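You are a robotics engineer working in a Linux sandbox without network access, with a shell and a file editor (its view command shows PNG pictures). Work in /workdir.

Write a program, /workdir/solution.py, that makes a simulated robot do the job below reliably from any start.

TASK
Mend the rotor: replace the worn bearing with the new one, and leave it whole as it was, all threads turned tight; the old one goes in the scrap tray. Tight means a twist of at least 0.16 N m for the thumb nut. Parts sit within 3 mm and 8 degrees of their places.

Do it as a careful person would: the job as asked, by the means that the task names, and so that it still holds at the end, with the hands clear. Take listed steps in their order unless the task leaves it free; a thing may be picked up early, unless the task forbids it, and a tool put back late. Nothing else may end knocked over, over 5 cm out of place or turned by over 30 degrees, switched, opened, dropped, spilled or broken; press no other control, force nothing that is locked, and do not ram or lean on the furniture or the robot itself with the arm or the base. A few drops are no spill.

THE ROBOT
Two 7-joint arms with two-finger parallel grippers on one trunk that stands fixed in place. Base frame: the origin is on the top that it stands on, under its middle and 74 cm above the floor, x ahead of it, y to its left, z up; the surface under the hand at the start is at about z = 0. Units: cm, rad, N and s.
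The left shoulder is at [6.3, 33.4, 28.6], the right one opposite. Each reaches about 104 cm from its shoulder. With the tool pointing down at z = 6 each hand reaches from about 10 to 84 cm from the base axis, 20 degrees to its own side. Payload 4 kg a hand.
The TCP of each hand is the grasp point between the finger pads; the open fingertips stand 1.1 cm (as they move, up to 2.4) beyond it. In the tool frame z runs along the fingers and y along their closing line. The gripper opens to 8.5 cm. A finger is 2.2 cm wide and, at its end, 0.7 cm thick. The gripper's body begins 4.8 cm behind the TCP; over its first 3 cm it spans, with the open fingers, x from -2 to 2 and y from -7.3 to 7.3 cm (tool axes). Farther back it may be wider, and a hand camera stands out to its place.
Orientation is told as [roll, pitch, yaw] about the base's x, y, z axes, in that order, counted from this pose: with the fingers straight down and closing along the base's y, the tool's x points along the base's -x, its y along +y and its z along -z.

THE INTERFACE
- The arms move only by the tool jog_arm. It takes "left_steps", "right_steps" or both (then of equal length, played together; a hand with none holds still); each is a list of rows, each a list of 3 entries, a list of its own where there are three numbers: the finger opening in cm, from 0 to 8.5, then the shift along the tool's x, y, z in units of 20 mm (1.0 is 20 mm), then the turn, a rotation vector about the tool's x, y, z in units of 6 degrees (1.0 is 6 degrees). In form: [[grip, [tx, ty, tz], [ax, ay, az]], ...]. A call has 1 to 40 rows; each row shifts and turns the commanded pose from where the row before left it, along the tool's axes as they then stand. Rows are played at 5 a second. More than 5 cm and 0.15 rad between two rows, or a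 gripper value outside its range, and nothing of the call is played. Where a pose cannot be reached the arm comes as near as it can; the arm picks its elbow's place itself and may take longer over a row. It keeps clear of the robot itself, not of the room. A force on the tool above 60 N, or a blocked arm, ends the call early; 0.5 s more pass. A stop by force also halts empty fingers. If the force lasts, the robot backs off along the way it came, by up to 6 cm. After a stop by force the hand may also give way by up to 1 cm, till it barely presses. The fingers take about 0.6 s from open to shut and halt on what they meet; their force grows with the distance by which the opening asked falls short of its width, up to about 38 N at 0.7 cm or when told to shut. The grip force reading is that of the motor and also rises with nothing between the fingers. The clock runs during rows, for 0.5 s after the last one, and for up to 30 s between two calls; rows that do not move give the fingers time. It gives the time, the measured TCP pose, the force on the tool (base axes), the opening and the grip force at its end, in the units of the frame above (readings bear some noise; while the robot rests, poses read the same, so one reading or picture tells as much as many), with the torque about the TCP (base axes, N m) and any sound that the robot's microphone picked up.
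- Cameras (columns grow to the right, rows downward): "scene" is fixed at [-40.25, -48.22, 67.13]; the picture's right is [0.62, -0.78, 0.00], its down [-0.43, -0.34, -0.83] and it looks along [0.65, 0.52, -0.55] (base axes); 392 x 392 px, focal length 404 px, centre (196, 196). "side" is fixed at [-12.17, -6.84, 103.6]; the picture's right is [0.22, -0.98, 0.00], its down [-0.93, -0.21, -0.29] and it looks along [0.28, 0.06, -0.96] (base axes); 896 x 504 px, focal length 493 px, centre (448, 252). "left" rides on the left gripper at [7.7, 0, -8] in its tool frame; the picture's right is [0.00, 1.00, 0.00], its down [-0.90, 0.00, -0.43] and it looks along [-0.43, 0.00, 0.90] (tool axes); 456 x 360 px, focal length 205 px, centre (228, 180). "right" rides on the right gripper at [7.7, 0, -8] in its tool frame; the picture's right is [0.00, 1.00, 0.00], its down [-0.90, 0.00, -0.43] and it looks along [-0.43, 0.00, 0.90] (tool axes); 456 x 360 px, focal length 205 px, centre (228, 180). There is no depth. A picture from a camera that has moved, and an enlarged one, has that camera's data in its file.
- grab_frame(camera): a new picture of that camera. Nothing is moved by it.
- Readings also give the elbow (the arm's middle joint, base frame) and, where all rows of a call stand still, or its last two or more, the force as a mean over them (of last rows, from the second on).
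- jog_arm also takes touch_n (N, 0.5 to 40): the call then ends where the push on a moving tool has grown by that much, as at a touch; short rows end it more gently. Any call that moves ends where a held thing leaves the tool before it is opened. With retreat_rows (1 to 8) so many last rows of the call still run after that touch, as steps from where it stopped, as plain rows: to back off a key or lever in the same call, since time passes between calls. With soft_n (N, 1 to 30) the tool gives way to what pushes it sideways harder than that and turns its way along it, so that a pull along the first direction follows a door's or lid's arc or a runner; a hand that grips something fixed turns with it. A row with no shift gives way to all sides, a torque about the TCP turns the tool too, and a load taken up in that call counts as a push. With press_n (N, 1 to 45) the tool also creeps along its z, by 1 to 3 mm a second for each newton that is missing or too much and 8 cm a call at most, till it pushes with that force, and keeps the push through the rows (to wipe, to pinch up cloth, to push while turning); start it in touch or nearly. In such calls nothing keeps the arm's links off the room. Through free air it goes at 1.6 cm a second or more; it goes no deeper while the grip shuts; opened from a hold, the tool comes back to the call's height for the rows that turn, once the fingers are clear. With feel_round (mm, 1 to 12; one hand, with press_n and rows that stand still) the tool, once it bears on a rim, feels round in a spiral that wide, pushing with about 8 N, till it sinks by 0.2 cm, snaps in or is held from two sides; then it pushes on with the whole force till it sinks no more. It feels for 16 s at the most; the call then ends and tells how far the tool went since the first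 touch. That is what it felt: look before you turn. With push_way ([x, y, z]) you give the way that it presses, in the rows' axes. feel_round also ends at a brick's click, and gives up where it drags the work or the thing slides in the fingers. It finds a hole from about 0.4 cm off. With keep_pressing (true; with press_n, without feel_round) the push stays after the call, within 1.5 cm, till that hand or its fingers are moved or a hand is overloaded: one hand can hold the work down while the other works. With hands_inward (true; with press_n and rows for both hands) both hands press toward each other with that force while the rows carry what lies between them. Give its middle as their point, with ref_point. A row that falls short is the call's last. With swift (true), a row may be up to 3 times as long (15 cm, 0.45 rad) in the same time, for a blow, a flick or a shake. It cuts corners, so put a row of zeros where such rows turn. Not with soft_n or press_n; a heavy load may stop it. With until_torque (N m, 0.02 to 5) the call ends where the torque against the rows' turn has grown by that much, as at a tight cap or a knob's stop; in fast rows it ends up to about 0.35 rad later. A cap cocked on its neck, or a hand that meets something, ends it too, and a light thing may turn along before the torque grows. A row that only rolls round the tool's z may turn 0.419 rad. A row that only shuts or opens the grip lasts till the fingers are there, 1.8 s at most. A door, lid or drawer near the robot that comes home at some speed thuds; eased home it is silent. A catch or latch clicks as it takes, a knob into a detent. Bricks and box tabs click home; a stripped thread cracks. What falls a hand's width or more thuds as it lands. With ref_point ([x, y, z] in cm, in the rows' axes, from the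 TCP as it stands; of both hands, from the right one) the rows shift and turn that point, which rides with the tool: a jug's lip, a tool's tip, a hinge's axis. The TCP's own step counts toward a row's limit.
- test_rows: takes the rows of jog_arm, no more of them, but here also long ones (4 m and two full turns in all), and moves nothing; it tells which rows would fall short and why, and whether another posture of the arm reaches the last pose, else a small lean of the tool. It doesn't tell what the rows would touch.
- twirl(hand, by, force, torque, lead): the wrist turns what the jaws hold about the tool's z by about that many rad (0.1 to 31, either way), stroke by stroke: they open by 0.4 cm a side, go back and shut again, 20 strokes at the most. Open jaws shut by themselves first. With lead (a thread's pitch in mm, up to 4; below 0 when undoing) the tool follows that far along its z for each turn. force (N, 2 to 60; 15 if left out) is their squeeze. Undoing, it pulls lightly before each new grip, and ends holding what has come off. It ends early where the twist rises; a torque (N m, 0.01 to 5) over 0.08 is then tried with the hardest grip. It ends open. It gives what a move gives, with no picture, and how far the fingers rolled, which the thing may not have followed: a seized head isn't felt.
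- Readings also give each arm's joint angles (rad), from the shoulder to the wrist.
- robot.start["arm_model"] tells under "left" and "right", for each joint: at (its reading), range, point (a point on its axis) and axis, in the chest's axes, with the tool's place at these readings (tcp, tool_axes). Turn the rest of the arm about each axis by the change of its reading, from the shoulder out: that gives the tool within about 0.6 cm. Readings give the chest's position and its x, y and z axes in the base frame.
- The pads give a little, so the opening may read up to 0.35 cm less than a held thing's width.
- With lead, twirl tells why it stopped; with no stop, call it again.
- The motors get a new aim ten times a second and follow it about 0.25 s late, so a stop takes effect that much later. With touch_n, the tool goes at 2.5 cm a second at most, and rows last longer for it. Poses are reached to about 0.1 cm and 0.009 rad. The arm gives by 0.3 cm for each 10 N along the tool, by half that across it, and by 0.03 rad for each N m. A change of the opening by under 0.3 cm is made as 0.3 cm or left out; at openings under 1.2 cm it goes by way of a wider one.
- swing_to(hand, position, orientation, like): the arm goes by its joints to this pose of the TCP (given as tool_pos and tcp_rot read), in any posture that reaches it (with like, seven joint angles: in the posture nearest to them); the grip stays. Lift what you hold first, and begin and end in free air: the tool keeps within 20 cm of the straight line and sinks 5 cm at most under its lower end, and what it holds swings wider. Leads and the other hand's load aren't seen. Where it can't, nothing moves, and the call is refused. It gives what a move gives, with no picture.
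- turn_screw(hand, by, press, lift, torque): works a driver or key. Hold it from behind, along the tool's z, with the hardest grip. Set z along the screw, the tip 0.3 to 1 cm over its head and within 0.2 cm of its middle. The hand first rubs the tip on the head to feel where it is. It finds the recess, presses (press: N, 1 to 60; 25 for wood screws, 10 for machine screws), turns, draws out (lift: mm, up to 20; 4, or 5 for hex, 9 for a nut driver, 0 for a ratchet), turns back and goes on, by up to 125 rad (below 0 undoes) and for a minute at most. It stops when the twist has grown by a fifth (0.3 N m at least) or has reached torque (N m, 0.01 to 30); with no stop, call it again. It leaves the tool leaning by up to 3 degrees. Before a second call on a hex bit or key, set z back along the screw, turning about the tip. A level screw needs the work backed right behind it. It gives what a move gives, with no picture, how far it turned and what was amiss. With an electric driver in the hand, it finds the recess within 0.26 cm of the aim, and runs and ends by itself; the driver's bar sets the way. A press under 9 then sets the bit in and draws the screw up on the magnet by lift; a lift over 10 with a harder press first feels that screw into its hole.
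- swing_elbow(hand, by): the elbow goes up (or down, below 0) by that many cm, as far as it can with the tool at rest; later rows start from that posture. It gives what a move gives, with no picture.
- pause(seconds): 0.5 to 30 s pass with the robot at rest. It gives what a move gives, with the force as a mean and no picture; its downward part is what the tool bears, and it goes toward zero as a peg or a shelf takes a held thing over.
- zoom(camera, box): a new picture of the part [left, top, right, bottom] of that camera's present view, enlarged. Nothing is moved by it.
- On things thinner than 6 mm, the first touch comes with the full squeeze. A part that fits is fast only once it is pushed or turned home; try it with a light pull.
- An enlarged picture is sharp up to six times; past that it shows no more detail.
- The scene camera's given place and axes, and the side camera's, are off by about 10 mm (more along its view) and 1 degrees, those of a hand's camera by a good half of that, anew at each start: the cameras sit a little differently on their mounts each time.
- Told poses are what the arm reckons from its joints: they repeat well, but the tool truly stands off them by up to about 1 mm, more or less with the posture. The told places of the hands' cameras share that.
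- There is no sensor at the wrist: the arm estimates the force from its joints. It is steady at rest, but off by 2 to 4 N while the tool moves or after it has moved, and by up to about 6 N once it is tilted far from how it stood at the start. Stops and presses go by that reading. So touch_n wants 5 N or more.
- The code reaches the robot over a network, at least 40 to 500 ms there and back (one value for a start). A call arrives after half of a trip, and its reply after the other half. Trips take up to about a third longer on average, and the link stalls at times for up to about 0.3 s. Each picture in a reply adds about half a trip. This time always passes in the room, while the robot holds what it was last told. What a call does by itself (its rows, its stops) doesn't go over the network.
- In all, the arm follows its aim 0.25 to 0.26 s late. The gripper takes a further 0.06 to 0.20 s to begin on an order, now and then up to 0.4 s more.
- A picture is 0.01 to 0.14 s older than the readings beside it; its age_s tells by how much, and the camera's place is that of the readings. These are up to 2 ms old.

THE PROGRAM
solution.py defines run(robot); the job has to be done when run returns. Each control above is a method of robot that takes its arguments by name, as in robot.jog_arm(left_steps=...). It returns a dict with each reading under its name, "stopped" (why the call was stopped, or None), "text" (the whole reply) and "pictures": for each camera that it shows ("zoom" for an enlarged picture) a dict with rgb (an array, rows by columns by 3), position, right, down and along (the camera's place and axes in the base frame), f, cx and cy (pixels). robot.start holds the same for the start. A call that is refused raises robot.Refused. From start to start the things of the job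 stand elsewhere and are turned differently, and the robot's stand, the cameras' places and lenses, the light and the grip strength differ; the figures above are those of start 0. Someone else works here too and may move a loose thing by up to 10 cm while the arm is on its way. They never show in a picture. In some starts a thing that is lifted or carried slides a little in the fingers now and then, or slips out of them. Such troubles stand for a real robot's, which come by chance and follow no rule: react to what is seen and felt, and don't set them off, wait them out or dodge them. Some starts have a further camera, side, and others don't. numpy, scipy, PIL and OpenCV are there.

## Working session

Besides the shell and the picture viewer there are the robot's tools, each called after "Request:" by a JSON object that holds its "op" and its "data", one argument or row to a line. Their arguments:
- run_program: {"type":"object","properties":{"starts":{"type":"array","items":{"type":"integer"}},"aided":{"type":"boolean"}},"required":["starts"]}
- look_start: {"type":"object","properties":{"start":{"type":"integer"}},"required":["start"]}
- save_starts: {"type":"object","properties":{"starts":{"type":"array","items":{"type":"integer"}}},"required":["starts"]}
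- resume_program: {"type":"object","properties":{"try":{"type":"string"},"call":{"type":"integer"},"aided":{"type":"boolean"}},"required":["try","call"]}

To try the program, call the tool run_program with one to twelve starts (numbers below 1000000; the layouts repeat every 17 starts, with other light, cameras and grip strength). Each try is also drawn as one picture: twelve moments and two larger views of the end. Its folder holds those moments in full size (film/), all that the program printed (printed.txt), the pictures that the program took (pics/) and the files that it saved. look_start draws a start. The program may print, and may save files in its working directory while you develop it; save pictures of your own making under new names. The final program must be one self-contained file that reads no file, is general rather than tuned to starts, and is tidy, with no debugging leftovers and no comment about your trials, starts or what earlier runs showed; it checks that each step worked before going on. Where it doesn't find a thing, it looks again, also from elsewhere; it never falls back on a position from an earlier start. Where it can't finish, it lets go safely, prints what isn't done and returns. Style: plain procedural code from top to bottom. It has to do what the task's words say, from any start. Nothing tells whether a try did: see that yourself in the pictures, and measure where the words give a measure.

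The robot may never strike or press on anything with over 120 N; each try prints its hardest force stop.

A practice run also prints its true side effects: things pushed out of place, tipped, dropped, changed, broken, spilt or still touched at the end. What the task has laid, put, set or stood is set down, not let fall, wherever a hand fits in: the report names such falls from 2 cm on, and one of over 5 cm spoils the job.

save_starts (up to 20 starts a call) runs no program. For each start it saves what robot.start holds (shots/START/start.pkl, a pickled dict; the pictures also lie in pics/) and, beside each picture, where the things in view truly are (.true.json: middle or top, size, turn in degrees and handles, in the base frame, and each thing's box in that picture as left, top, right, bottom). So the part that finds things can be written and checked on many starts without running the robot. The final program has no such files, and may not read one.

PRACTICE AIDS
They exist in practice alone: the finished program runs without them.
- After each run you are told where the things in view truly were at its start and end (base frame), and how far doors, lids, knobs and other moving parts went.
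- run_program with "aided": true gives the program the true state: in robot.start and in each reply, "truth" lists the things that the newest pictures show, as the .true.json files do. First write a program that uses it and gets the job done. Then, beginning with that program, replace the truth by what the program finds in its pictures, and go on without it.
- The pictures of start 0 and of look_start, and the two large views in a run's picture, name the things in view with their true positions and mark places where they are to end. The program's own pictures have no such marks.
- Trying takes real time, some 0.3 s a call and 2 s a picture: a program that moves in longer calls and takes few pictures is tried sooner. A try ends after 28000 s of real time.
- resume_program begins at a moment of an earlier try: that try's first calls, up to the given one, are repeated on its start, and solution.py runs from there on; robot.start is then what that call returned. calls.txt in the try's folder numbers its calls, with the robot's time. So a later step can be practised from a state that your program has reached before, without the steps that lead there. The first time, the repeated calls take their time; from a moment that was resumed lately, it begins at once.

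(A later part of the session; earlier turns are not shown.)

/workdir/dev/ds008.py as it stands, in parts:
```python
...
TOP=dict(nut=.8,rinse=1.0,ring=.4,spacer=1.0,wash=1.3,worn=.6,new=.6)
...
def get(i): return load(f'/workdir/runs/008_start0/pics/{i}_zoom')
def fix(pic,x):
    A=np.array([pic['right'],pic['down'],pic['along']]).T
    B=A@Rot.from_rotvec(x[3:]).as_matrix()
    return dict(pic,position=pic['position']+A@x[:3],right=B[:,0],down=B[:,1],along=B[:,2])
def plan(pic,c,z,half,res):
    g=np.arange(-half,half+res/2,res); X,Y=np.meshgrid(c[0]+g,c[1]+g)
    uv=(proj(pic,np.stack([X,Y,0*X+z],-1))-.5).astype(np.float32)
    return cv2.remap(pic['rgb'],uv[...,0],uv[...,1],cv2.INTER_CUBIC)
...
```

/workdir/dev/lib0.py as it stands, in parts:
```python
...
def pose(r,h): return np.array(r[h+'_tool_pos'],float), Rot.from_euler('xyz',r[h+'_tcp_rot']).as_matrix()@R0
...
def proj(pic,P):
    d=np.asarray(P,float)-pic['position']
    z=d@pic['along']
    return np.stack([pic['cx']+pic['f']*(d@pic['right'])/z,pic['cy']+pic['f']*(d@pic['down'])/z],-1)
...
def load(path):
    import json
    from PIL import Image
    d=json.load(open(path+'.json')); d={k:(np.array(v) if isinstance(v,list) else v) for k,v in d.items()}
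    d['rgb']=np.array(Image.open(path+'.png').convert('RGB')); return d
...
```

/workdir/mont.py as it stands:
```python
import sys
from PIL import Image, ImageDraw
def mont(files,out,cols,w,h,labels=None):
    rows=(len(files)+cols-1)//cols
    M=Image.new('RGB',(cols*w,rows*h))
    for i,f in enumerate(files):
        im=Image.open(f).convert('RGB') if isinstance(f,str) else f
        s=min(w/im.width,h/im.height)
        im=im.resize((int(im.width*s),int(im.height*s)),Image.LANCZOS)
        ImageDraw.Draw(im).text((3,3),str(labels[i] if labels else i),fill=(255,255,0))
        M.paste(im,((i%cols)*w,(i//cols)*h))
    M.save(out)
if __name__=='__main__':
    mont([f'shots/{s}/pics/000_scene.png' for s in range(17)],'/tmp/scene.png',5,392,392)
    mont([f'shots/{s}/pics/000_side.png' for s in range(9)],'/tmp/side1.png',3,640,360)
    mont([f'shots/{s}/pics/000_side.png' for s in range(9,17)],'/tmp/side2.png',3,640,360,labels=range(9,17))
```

View /tmp/a.png

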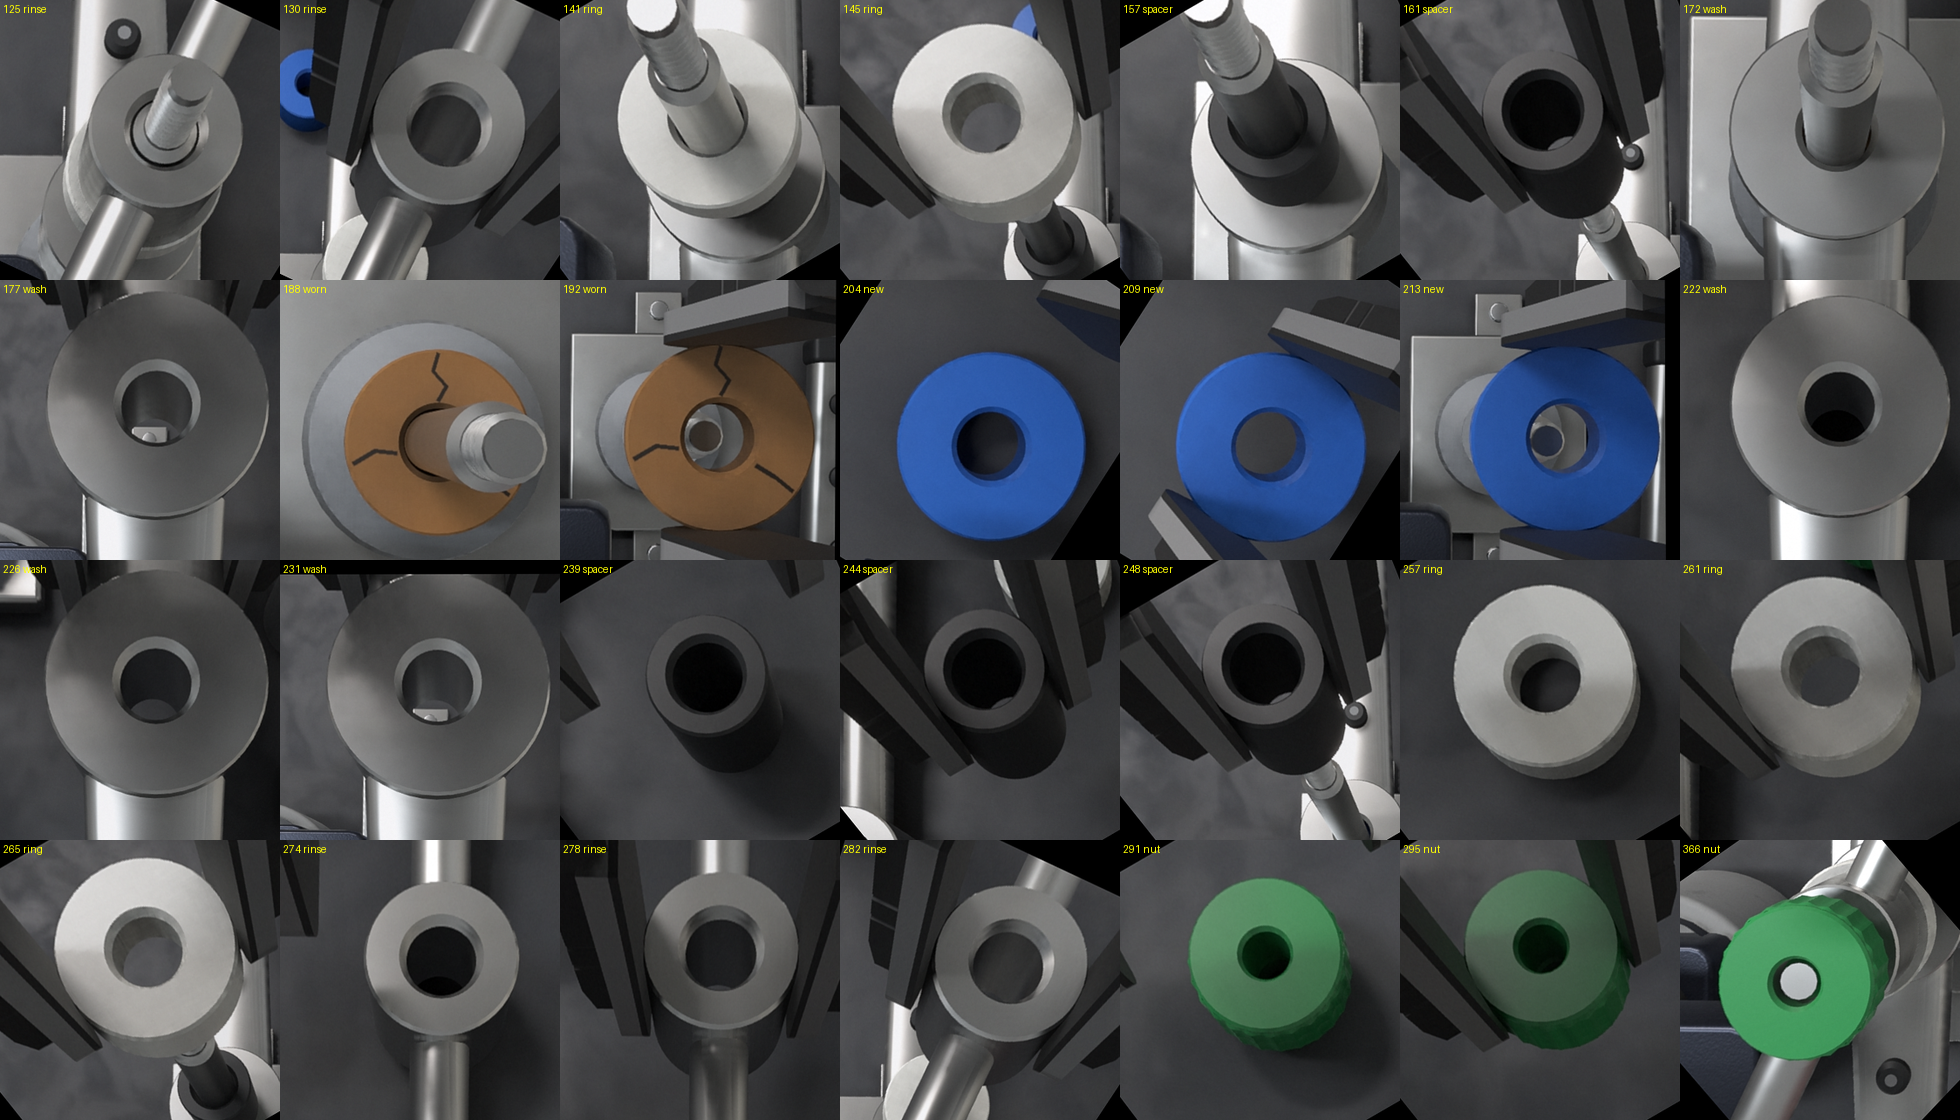

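```bash
cd /workdir; cat > dev/t1.py <<'E'
from ds008 import *
from scipy import signal, ndimage, optimize
RAD=dict(nut=(1.65,.58),rinse=(1.68,.92),ring=(2.0,.88),spacer=(1.32,.92),wash=(2.4,.92),worn=(2.08,.82),new=(2.08,.82))
def slopes(rgb):
    im=np.log(rgb.astype(np.float32)+15)
    return ndimage.gaussian_filter(im,(1.2,1.2,0),order=(0,1,0))+1j*ndimage.gaussian_filter(im,(1.2,1.2,0),order=(1,0,0))
def fit(pic,n,c,z,search=1.0,res=.025,prof=False):
    radii=np.array(RAD[n]); half=search+radii[0]+.3
    g=slopes(plan(pic,c,z,half,res)); o=(g*g).sum(-1); o/=abs(o)+.015**2
    k=int(radii[0]/res)+6; X,Y=np.meshgrid(*[np.arange(-k,k+1)*res]*2); Z=X+1j*Y; r=abs(Z)+1e-9
    K=sum(w/w.sum() for w in [np.exp(-.5*((r-q)/.04)**2) for q in radii])*(Z.conj()/r)**2/2
    sc=signal.fftconvolve(o,K,'valid').real
    j,i=np.unravel_index(sc.argmax(),sc.shape); cen=np.array([i+k,j+k],float); s=0
    th=np.arange(72)*np.pi/36; u=np.stack([np.cos(th),np.sin(th)],1)
    def radial(rr):
        P=cen+u[:,None]*rr[None,:,None]/res
        G=np.stack([ndimage.map_coordinates(g[...,ch],[P[...,1],P[...,0]],order=1) for ch in range(3)],-1)
        return np.linalg.norm((G*np.exp(-1j*th)[:,None,None]).real,axis=-1)
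    for w in (.15,.08):
        A=[];b=[]
        for q in radii:
            d=np.linspace(-w,w,31); e=radial(q*(1+s)+d); m=e.argmax(1); ok=(m>0)&(m<30)&(e.max(1)>.012)
            A.append(np.c_[u,np.full(72,q)][ok]); b.append(d[m][ok])
        A=np.vstack(A);b=np.concatenate(b)
        x=optimize.least_squares(lambda x:A@x-b,[0,0,0],loss='cauchy',f_scale=.015).x
        cen+=x[:2]/res; s+=x[2]; inl=(abs(A@x-b)<.03).sum()/144
    out=np.array(c)-half+cen*res,s,sc.max(),inl
    if prof:
        rr=np.arange(.3,radii[0]+.25,.01); e=np.median(np.sqrt(radial(rr)),0); pk=signal.find_peaks(e,prominence=.03)[0]
        return out+([(round(rr[p],2),round(e[p],2)) for p in pk],)
    return out
if __name__=='__main__':
    x=np.zeros(6); np.set_printoptions(precision=3,suppress=True)
    pics={d[0]:get(d[0]) for d in D}
    for it in range(3):
        obs=[]
        for i,n,c,z in D:
            p=fix(pics[i],x); o=fit(p,n,c,z+TOP[n],prof=it==2); obs.append(proj(p,[*o[0],z+TOP[n]]))
            if it==2: print(i,n,o[0]-c,'s %.3f sc %.2f inl %.2f'%o[1:4],[(float(a),float(b)) for a,b in o[4]])
        def res(x): return np.r_[np.concatenate([(proj(fix(pics[i],x),[*c,z+TOP[n]])-ob)/pics[i]['f']*14/.05 for (i,n,c,z),ob in zip(D,obs)]),x[:3]/.5,x[3:]/.01]
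        x=optimize.least_squares(res,x,loss='soft_l1').x; print(x)
E
cd dev; time python3 t1.py
```

```text
[-0.387 -0.106  0.718  0.014 -0.     0.004]
[-0.399 -0.355  0.49  -0.001  0.     0.004]
125 rinse [0.026 0.003] s 0.008 sc 0.58 inl 0.64 [(0.37, 0.23), (0.49, 0.24), (0.71, 0.69), (0.79, 0.49), (0.92, 0.33), (1.69, 0.5)]
130 rinse [0.005 0.036] s -0.023 sc 0.64 inl 0.70 [(0.67, 0.27), (0.92, 0.38), (1.63, 0.56)]
141 ring [0.028 0.063] s -0.005 sc 0.64 inl 0.67 [(0.43, 0.15), (0.79, 0.38), (0.87, 0.49), (1.99, 0.44), (2.18, 0.13)]
145 ring [-0.004  0.117] s -0.030 sc 0.74 inl 0.84 [(0.42, 0.12), (0.69, 0.27), (0.87, 0.5), (1.93, 0.59)]
157 spacer [0.002 0.027] s -0.013 sc 0.56 inl 0.65 [(0.74, 0.28), (0.9, 0.5), (1.32, 0.49)]
161 spacer [0.006 0.067] s -0.029 sc 0.71 inl 0.79 [(0.69, 0.39), (0.77, 0.33), (0.88, 0.69), (1.29, 0.61)]
172 wash [-0.005  0.008] s -0.002 sc 0.58 inl 0.58 [(0.51, 0.15), (0.71, 0.25), (0.94, 0.41), (2.34, 0.35), (2.39, 0.38)]
177 wash [-0.005  0.012] s -0.013 sc 0.68 inl 0.60 [(0.71, 0.45), (0.8, 0.25), (0.92, 0.46), (2.37, 0.41)]
188 worn [-0.004  0.097] s 0.008 sc 0.59 inl 0.47 [(0.72, 0.47), (0.89, 0.46), (2.1, 0.4)]
192 worn [-0.064 -0.019] s -0.015 sc 0.81 inl 0.52 [(0.6, 0.36), (0.81, 0.4), (2.05, 0.37)]
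204 new [0.093 0.003] s 0.007 sc 0.93 inl 0.50 [(0.61, 0.27), (0.76, 0.55), (0.9, 0.37), (2.1, 0.52)]
209 new [ 0.028 -0.026] s -0.010 sc 0.87 inl 0.59 [(0.75, 0.43), (0.82, 0.42), (2.04, 0.38)]
213 new [0.045 0.005] s -0.021 sc 0.85 inl 0.56 [(0.6, 0.28), (0.75, 0.4), (2.03, 0.41)]
222 wash [ 0.061 -0.027] s -0.008 sc 0.71 inl 0.67 [(0.73, 0.69), (0.77, 0.67), (0.94, 0.3), (2.37, 0.54)]
226 wash [-0.04  -0.019] s -0.004 sc 0.74 inl 0.76 [(0.37, 0.12), (0.72, 0.6), (0.92, 0.47), (2.38, 0.51)]
231 wash [ 0.013 -0.008] s -0.005 sc 0.73 inl 0.56 [(0.44, 0.14), (0.71, 0.45), (0.93, 0.49), (2.37, 0.42)]
239 spacer [0.019 0.05 ] s -0.028 sc 0.79 inl 0.81 [(0.45, 0.15), (0.72, 0.45), (0.78, 0.43), (0.88, 0.59), (1.28, 0.46), (1.35, 0.32)]
244 spacer [0.042 0.051] s -0.030 sc 0.77 inl 0.78 [(0.69, 0.35), (0.79, 0.33), (0.87, 0.65), (1.28, 0.56)]
248 spacer [ 0.016 -0.062] s -0.022 sc 0.75 inl 0.79 [(0.7, 0.36), (0.8, 0.35), (0.89, 0.68), (1.3, 0.62)]
257 ring [-0.016  0.072] s -0.002 sc 0.83 inl 0.53 [(0.74, 0.54), (0.77, 0.53), (0.9, 0.26), (1.99, 0.68)]
261 ring [-0.025 -0.03 ] s -0.027 sc 0.66 inl 0.77 [(0.41, 0.1), (0.68, 0.27), (0.87, 0.45), (1.94, 0.58)]
265 ring [ 0.043 -0.009] s -0.030 sc 0.75 inl 0.80 [(0.69, 0.24), (0.87, 0.5), (1.93, 0.61)]
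274 rinse [ 0.074 -0.006] s 0.002 sc 0.78 inl 0.65 [(0.72, 0.62), (0.78, 0.6), (0.92, 0.36), (1.68, 0.59)]
278 rinse [ 0.051 -0.084] s -0.017 sc 0.66 inl 0.69 [(0.67, 0.25), (0.91, 0.41), (1.64, 0.54)]
282 rinse [ 0.045 -0.021] s -0.026 sc 0.64 inl 0.69 [(0.67, 0.28), (0.92, 0.42), (1.63, 0.57)]
291 nut [-0.014  0.011] s -0.005 sc 0.94 inl 0.76 [(0.49, 0.52), (0.54, 0.6), (0.6, 0.6), (1.64, 0.44)]
295 nut [-0.046 -0.043] s -0.006 sc 0.88 inl 0.81 [(0.49, 0.44), (0.6, 0.68), (1.63, 0.46)]
366 nut [-0.009  0.126] s 0.016 sc 0.86 inl 0.58 [(0.34, 0.49), (0.48, 0.55), (0.59, 0.57), (1.68, 0.45)]
[-0.4   -0.366  0.483 -0.002  0.     0.004]
real	0m3.886s
user	0m3.321s
sys	0m0.400s
```

```bash
cd /workdir/dev; cat > t2.py <<'E'
from ds008 import *
from mont import mont
from PIL import Image
x=np.array([-0.4,-0.366,0.483,-0.002,0.,0.004])
ims=[];lab=[]
for f,z in (('003_start0/pics/009_right',11.1),('003_start0/pics/012_right',11.1),('003_start0/pics/016_right',6.5),('006_start0/pics/125_right',11.1),('006_start0/pics/142_right',6.5),('006_start0/pics/158_right',6.5),('006_start0/pics/174_right',6.5),('004_start0/pics/016_right',6.5)):
    p=fix(load('/workdir/runs/'+f),x); im=plan(p,S,z,18,.075)
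    for k in range(0,481,40): im[k,238:243]=(255,255,0); im[238:243,k]=(255,255,0)
    ims.append(Image.fromarray(im)); lab.append(f'{f} {np.round(p["position"],0)}')
mont(ims,'/tmp/a.png',4,481,481,labels=lab)
E
python3 t2.py
```

```text
(no output)
```

View /tmp/a.png

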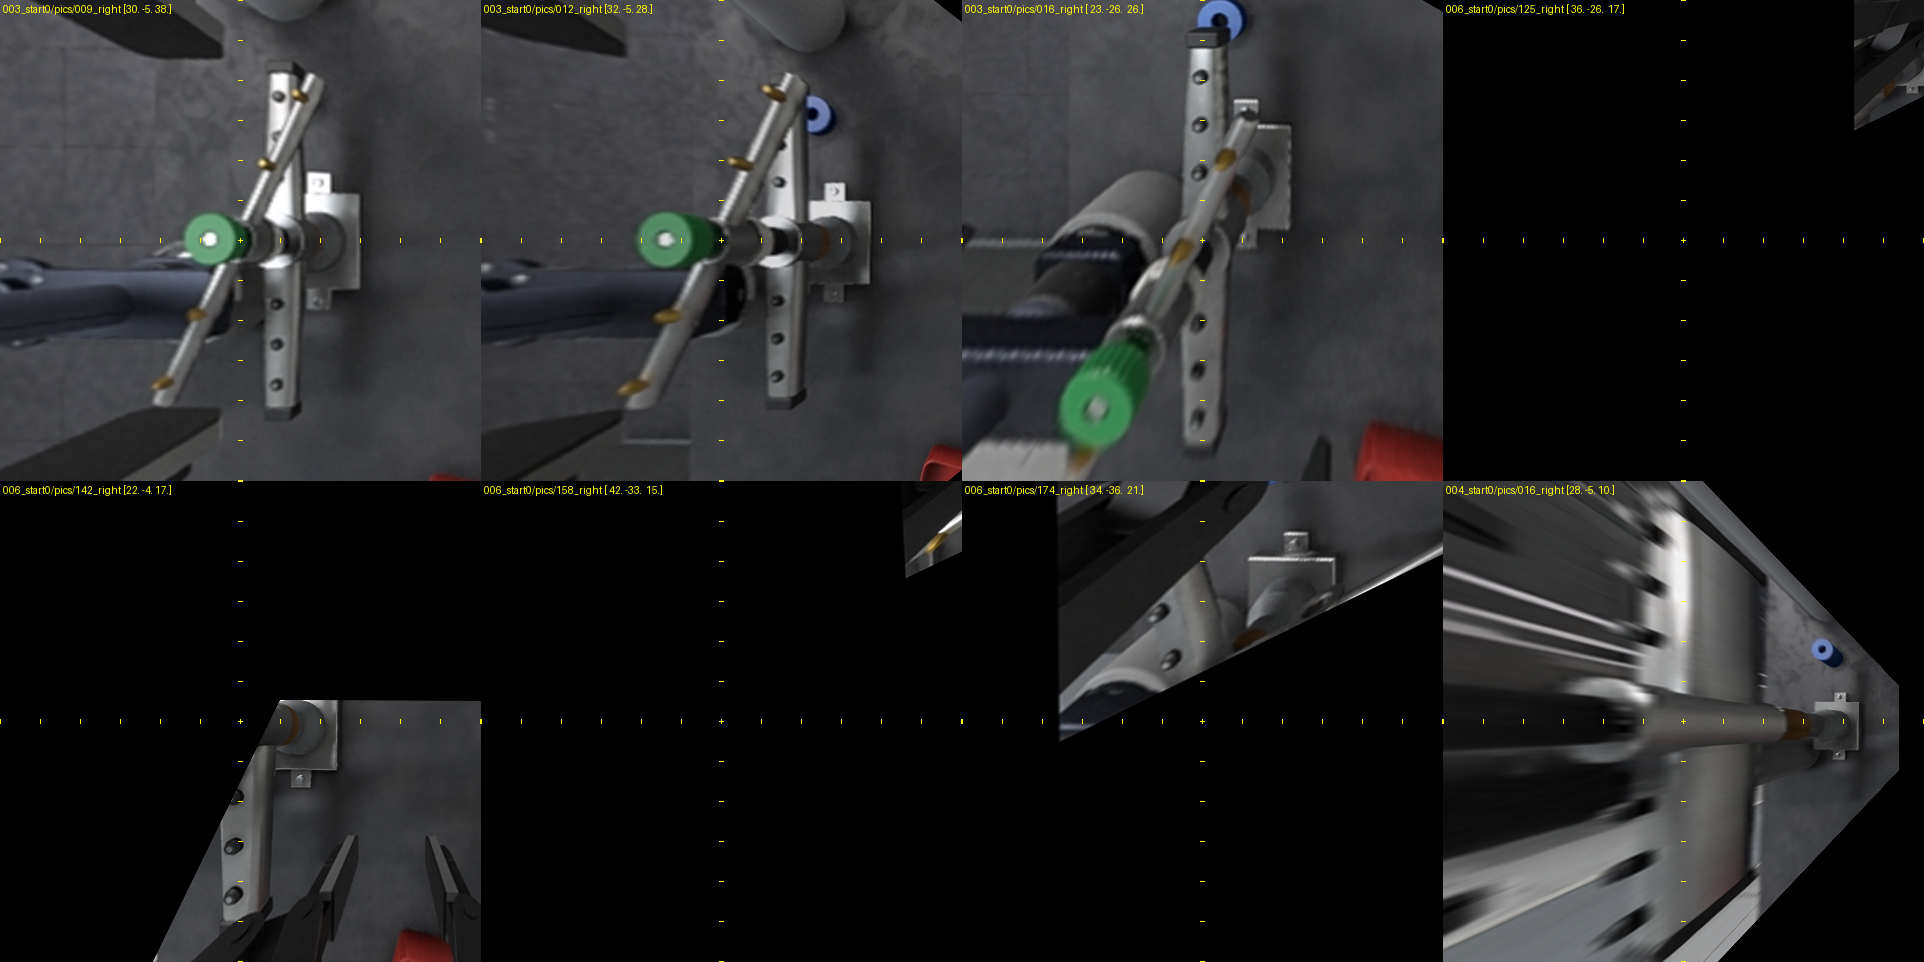

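Request:
{"op": "save_starts", "data": {
  "starts": [17,18,19,20,21,22,23,24,25,26,27,28,29,30,31,32,33,37,40,46]
}}

```text
shots/17: start.pkl, pics/000_scene.true.json, pics/000_right.true.json, pics/000_left.true.json, pics/000_side.true.json
shots/18: start.pkl, pics/000_scene.true.json, pics/000_right.true.json, pics/000_left.true.json, pics/000_side.true.json
shots/19: start.pkl, pics/000_scene.true.json, pics/000_right.true.json, pics/000_left.true.json, pics/000_side.true.json
shots/20: start.pkl, pics/000_scene.true.json, pics/000_right.true.json, pics/000_left.true.json, pics/000_side.true.json
shots/21: start.pkl, pics/000_scene.true.json, pics/000_right.true.json, pics/000_left.true.json, pics/000_side.true.json
shots/22: start.pkl, pics/000_scene.true.json, pics/000_right.true.json, pics/000_left.true.json, pics/000_side.true.json
shots/23: start.pkl, pics/000_scene.true.json, pics/000_right.true.json, pics/000_left.true.json, pics/000_side.true.json
shots/24: start.pkl, pics/000_scene.true.json, pics/000_right.true.json, pics/000_left.true.json, pics/000_side.true.json
shots/25: start.pkl, pics/000_scene.true.json, pics/000_right.true.json, pics/000_left.true.json, pics/000_side.true.json
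shots/26: start.pkl, pics/000_scene.true.json, pics/000_right.true.json, pics/000_left.true.json, pics/000_side.true.json
shots/27: start.pkl, pics/000_scene.true.json, pics/000_right.true.json, pics/000_left.true.json, pics/000_side.true.json
shots/28: start.pkl, pics/000_scene.true.json, pics/000_right.true.json, pics/000_left.true.json, pics/000_side.true.json
shots/29: start.pkl, pics/000_scene.true.json, pics/000_right.true.json, pics/000_left.true.json, pics/000_side.true.json
shots/30: start.pkl, pics/000_scene.true.json, pics/000_right.true.json, pics/000_left.true.json, pics/000_side.true.json
shots/31: start.pkl, pics/000_scene.true.json, pics/000_right.true.json, pics/000_left.true.json, pics/000_side.true.json
shots/32: start.pkl, pics/000_scene.true.json, pics/000_right.true.json, pics/000_left.true.json, pics/000_side.true.json
shots/33: start.pkl, pics/000_scene.true.json, pics/000_right.true.json, pics/000_left.true.json, pics/000_side.true.json
shots/37: start.pkl, pics/000_scene.true.json, pics/000_right.true.json, pics/000_left.true.json, pics/000_side.true.json
shots/40: start.pkl, pics/000_scene.true.json, pics/000_right.true.json, pics/000_left.true.json, pics/000_side.true.json
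shots/46: start.pkl, pics/000_scene.true.json, pics/000_right.true.json, pics/000_left.true.json, pics/000_side.true.json
```

```bash
cd /workdir; python3 - <<'E'
import pickle,numpy as np,sys,glob,json,os
sys.path.insert(0,'dev')
from lib0 import *
np.set_printoptions(precision=2,suppress=True)
for s in sorted(int(x) for x in os.listdir('shots')):
    d=pickle.load(open(f'shots/{s}/start.pkl','rb'))
    p,R=pose(d,'right'); c=d['pictures']['right']
    T={}
    for f in glob.glob(f'shots/{s}/pics/*.true.json'):
        for t in json.load(open(f))['things']: T[t['name']]=t
    print(s,list(d['pictures'])[3:],R.T@(c['position']-p),R.T@c['along'],c['f'],c['rgb'].shape,'nut',T['thumb nut']['centre'],'nb',T.get('new bearing',{}).get('centre'),'L',d['left_tool_pos'],'R',d['right_tool_pos'])
print(d.keys())
E
```

```text
0 ['side'] [ 7.64 -0.03 -8.11] [-0.43  0.    0.9 ] 204.6 (360, 456, 3) nut [9.8, -5.0, 13.1] nb [7.6, -20.1, 0.6] L [36.01, 10.82, 41.95] R [37.72, -26.36, 34.67]
1 ['side'] [ 7.68 -0.07 -8.13] [-0.43 -0.    0.9 ] 204.6 (360, 456, 3) nut [9.8, -5.0, 13.1] nb [19.3, -12.6, 0.6] L [36.74, 8.24, 40.87] R [49.56, -40.92, 33.74]
2 ['side'] [ 7.72  0.03 -8.1 ] [-0.43  0.    0.9 ] 204.6 (360, 456, 3) nut [9.8, -5.0, 13.1] nb [18.4, 3.4, 0.6] L [32.56, 18.75, 40.8] R [36.27, -10.04, 41.21]
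3 ['side'] [ 7.68  0.02 -8.1 ] [-0.43  0.    0.9 ] 204.6 (360, 456, 3) nut [10.5, -24.9, 13.1] nb [33.1, -32.7, 0.6] L [54.29, -2.59, 32.97] R [38.18, -49.73, 36.95]
4 ['side'] [ 7.65  0.   -8.1 ] [-0.43 -0.    0.9 ] 204.6 (360, 456, 3) nut [9.8, -5.0, 13.1] nb [5.0, -15.3, 0.6] L [34.21, 15.7, 41.85] R [48.31, -25.1, 33.06]
5 ['side'] [ 7.74  0.02 -8.13] [-0.43  0.    0.9 ] 204.6 (360, 456, 3) nut [9.8, -5.0, 13.1] nb [32.3, -21.4, 0.6] L [53.98, 6.52, 33.0] R [38.86, -24.67, 37.57]
6 ['side'] [ 7.64 -0.01 -8.11] [-0.43 -0.    0.9 ] 204.6 (360, 456, 3) nut [15.2, 10.0, 13.1] nb [-0.2, 9.5, 0.6] L [37.71, 50.92, 39.88] R [37.62, -0.15, 29.9]
7 ['side'] [ 7.72  0.04 -8.07] [-0.43  0.    0.9 ] 204.6 (360, 456, 3) nut [9.8, 5.0, 13.1] nb [27.5, -18.5, 0.6] L [41.02, 35.72, 40.64] R [37.21, -5.2, 39.8]
8 ['side'] [ 7.72  0.04 -8.07] [-0.43  0.    0.9 ] 204.6 (360, 456, 3) nut [9.8, -5.0, 13.1] nb [18.6, -20.7, 0.6] L [45.36, 7.55, 34.49] R [35.99, -28.66, 34.05]
9 ['side'] [ 7.71 -0.05 -8.09] [-0.43 -0.    0.9 ] 204.6 (360, 456, 3) nut [15.2, 0.0, 13.1] nb [11.2, -11.4, 0.6] L [53.81, -7.62, 29.87] R [40.15, -44.61, 41.61]
10 ['side'] [ 7.73 -0.03 -8.15] [-0.43  0.    0.9 ] 204.6 (360, 456, 3) nut [9.8, 5.0, 13.1] nb [22.9, 1.5, 0.6] L [30.3, 45.08, 41.34] R [37.56, 1.57, 34.92]
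11 ['side'] [ 7.65 -0.03 -8.11] [-0.43  0.    0.9 ] 204.6 (360, 456, 3) nut [9.8, -5.0, 13.1] nb [30.7, -11.8, 0.6] L [33.77, 16.54, 40.67] R [35.15, -13.42, 38.82]
12 ['side'] [ 7.66 -0.04 -8.11] [-0.43 -0.    0.9 ] 204.6 (360, 456, 3) nut [3.4, 17.8, 13.1] nb [3.5, -8.3, 0.6] L [38.26, 49.67, 36.71] R [37.6, 1.89, 34.48]
13 ['side'] [ 7.72  0.02 -8.11] [-0.43 -0.    0.9 ] 204.6 (360, 456, 3) nut [9.8, 0.0, 13.1] nb [22.0, -21.3, 0.6] L [41.49, 19.92, 37.36] R [35.95, -10.98, 41.77]
14 ['side'] [ 7.7  -0.04 -8.09] [-0.43 -0.    0.9 ] 204.6 (360, 456, 3) nut [9.8, -5.0, 13.1] nb [16.0, -18.8, 0.6] L [36.93, 7.34, 34.35] R [35.82, -28.88, 39.38]
15 ['side'] [ 7.74 -0.02 -8.11] [-0.43 -0.    0.9 ] 204.6 (360, 456, 3) nut [9.8, 5.0, 13.1] nb [18.7, -21.1, 0.6] L [32.36, 32.69, 42.64] R [37.6, 1.74, 34.82]
16 ['side'] [ 7.74  0.04 -8.08] [-0.43  0.    0.9 ] 204.6 (360, 456, 3) nut [10.2, -5.0, 13.1] nb [14.8, 6.6, 0.6] L [54.34, -0.56, 34.89] R [38.27, -51.46, 42.13]
17 ['side'] [ 7.65  0.05 -8.1 ] [-0.43 -0.    0.9 ] 204.6 (360, 456, 3) nut [9.8, -5.0, 13.1] nb [7.6, -20.1, 0.6] L [36.28, 9.86, 38.41] R [39.73, -23.19, 37.99]
18 ['side'] [ 7.62 -0.01 -8.1 ] [-0.43  0.    0.9 ] 204.6 (360, 456, 3) nut [9.8, -5.0, 13.1] nb [19.3, -12.6, 0.6] L [36.66, 8.58, 41.07] R [37.15, -27.17, 35.06]
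19 ['side'] [ 7.73 -0.02 -8.09] [-0.43  0.    0.9 ] 204.6 (360, 456, 3) nut [9.8, -5.0, 13.1] nb [18.4, 3.4, 0.6] L [33.05, 17.93, 40.57] R [36.49, -8.83, 37.84]
20 ['side'] [ 7.64 -0.   -8.11] [-0.43  0.    0.9 ] 204.6 (360, 456, 3) nut [10.5, -24.9, 13.1] nb [33.1, -32.7, 0.6] L [45.99, -1.0, 36.09] R [43.3, -47.27, 32.02]
21 ['side'] [ 7.75  0.02 -8.1 ] [-0.43  0.    0.9 ] 204.6 (360, 456, 3) nut [9.8, -5.0, 13.1] nb [5.0, -15.3, 0.6] L [43.5, 14.96, 32.94] R [41.86, -19.05, 35.69]
22 ['side'] [ 7.67 -0.03 -8.08] [-0.43  0.    0.9 ] 204.6 (360, 456, 3) nut [9.8, -5.0, 13.1] nb [32.3, -21.4, 0.6] L [36.75, 8.08, 39.39] R [39.07, -24.17, 38.77]
23 ['side'] [ 7.74  0.   -8.1 ] [-0.43  0.    0.9 ] 204.6 (360, 456, 3) nut [15.2, 10.0, 13.1] nb [-0.2, 9.5, 0.6] L [43.38, 41.37, 40.39] R [45.62, 5.33, 36.53]
24 ['side'] [ 7.69  0.01 -8.08] [-0.43  0.    0.9 ] 204.6 (360, 456, 3) nut [9.8, 5.0, 13.1] nb [27.5, -18.5, 0.6] L [31.23, 20.98, 40.8] R [37.47, -2.72, 34.86]
25 ['side'] [ 7.69 -0.06 -8.09] [-0.43 -0.    0.9 ] 204.6 (360, 456, 3) nut [9.8, -5.0, 13.1] nb [18.6, -20.7, 0.6] L [54.06, 5.23, 32.82] R [37.94, -26.05, 37.09]
26 ['side'] [ 7.65  0.   -8.08] [-0.43 -0.    0.9 ] 204.6 (360, 456, 3) nut [15.2, 0.0, 13.1] nb [11.2, -11.4, 0.6] L [45.98, -0.24, 36.18] R [33.38, -31.58, 40.92]
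27 ['side'] [ 7.65 -0.03 -8.13] [-0.43  0.    0.9 ] 204.6 (360, 456, 3) nut [9.8, 5.0, 13.1] nb [22.9, 1.5, 0.6] L [41.07, 43.04, 34.81] R [45.33, 7.87, 35.37]
28 ['side'] [ 7.69 -0.03 -8.08] [-0.43  0.    0.9 ] 204.6 (360, 456, 3) nut [9.8, -5.0, 13.1] nb [30.7, -11.8, 0.6] L [35.39, 12.76, 42.17] R [41.2, -20.36, 34.75]
29 ['side'] [ 7.76 -0.04 -8.11] [-0.43  0.    0.9 ] 204.6 (360, 456, 3) nut [3.4, 17.8, 13.1] nb [3.5, -8.3, 0.6] L [34.46, 48.47, 40.94] R [37.57, 1.8, 37.68]
30 ['side'] [ 7.47 -0.03 -7.74] [-0.43 -0.    0.9 ] 204.6 (360, 456, 3) nut [9.8, 0.0, 13.1] nb [22.0, -21.3, 0.6] L [41.05, 20.82, 32.25] R [36.56, -8.78, 41.53]
31 ['side'] [ 7.7  -0.02 -8.04] [-0.43  0.    0.9 ] 204.6 (360, 456, 3) nut [9.8, -5.0, 13.1] nb [16.0, -18.8, 0.6] L [45.7, 5.15, 39.02] R [37.1, -27.17, 39.59]
32 ['side'] [ 7.72  0.04 -8.09] [-0.43  0.    0.9 ] 204.6 (360, 456, 3) nut [9.8, 5.0, 13.1] nb [18.7, -21.1, 0.6] L [41.98, 41.13, 39.54] R [37.62, 0.26, 32.61]
33 ['side'] [ 7.72 -0.04 -8.09] [-0.43 -0.    0.9 ] 204.6 (360, 456, 3) nut [10.2, -5.0, 13.1] nb [14.8, 6.6, 0.6] L [45.39, -7.19, 41.74] R [48.66, -51.88, 32.16]
37 ['side'] [ 7.65 -0.   -8.1 ] [-0.43 -0.    0.9 ] 204.6 (360, 456, 3) nut [10.5, -24.9, 13.1] nb [33.1, -32.7, 0.6] L [54.06, -5.27, 31.95] R [30.34, -34.54, 41.33]
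40 ['side'] [ 7.74  0.01 -8.1 ] [-0.43 -0.    0.9 ] 204.6 (360, 456, 3) nut [15.2, 10.0, 13.1] nb [-0.2, 9.5, 0.6] L [39.95, 48.34, 41.47] R [37.33, 4.61, 29.86]
46 ['side'] [ 7.75 -0.02 -8.08] [-0.43 -0.    0.9 ] 204.6 (360, 456, 3) nut [3.4, 17.8, 13.1] nb [3.5, -8.3, 0.6] L [36.55, 46.17, 42.42] R [37.21, 5.65, 29.81]
dict_keys(['stopped', 'text', 'clock', 'left_tool_pos', 'left_tcp_rot', 'left_contact_force', 'left_moment', 'left_width', 'left_grasp_force', 'left_joint angles', 'left_elbow', 'right_tool_pos', 'right_tcp_rot', 'right_contact_force', 'right_moment', 'right_width', 'right_grasp_force', 'right_joint angles', 'right_elbow', 'chest position', 'chest axes', 'pictures', 'arm_model'])
```

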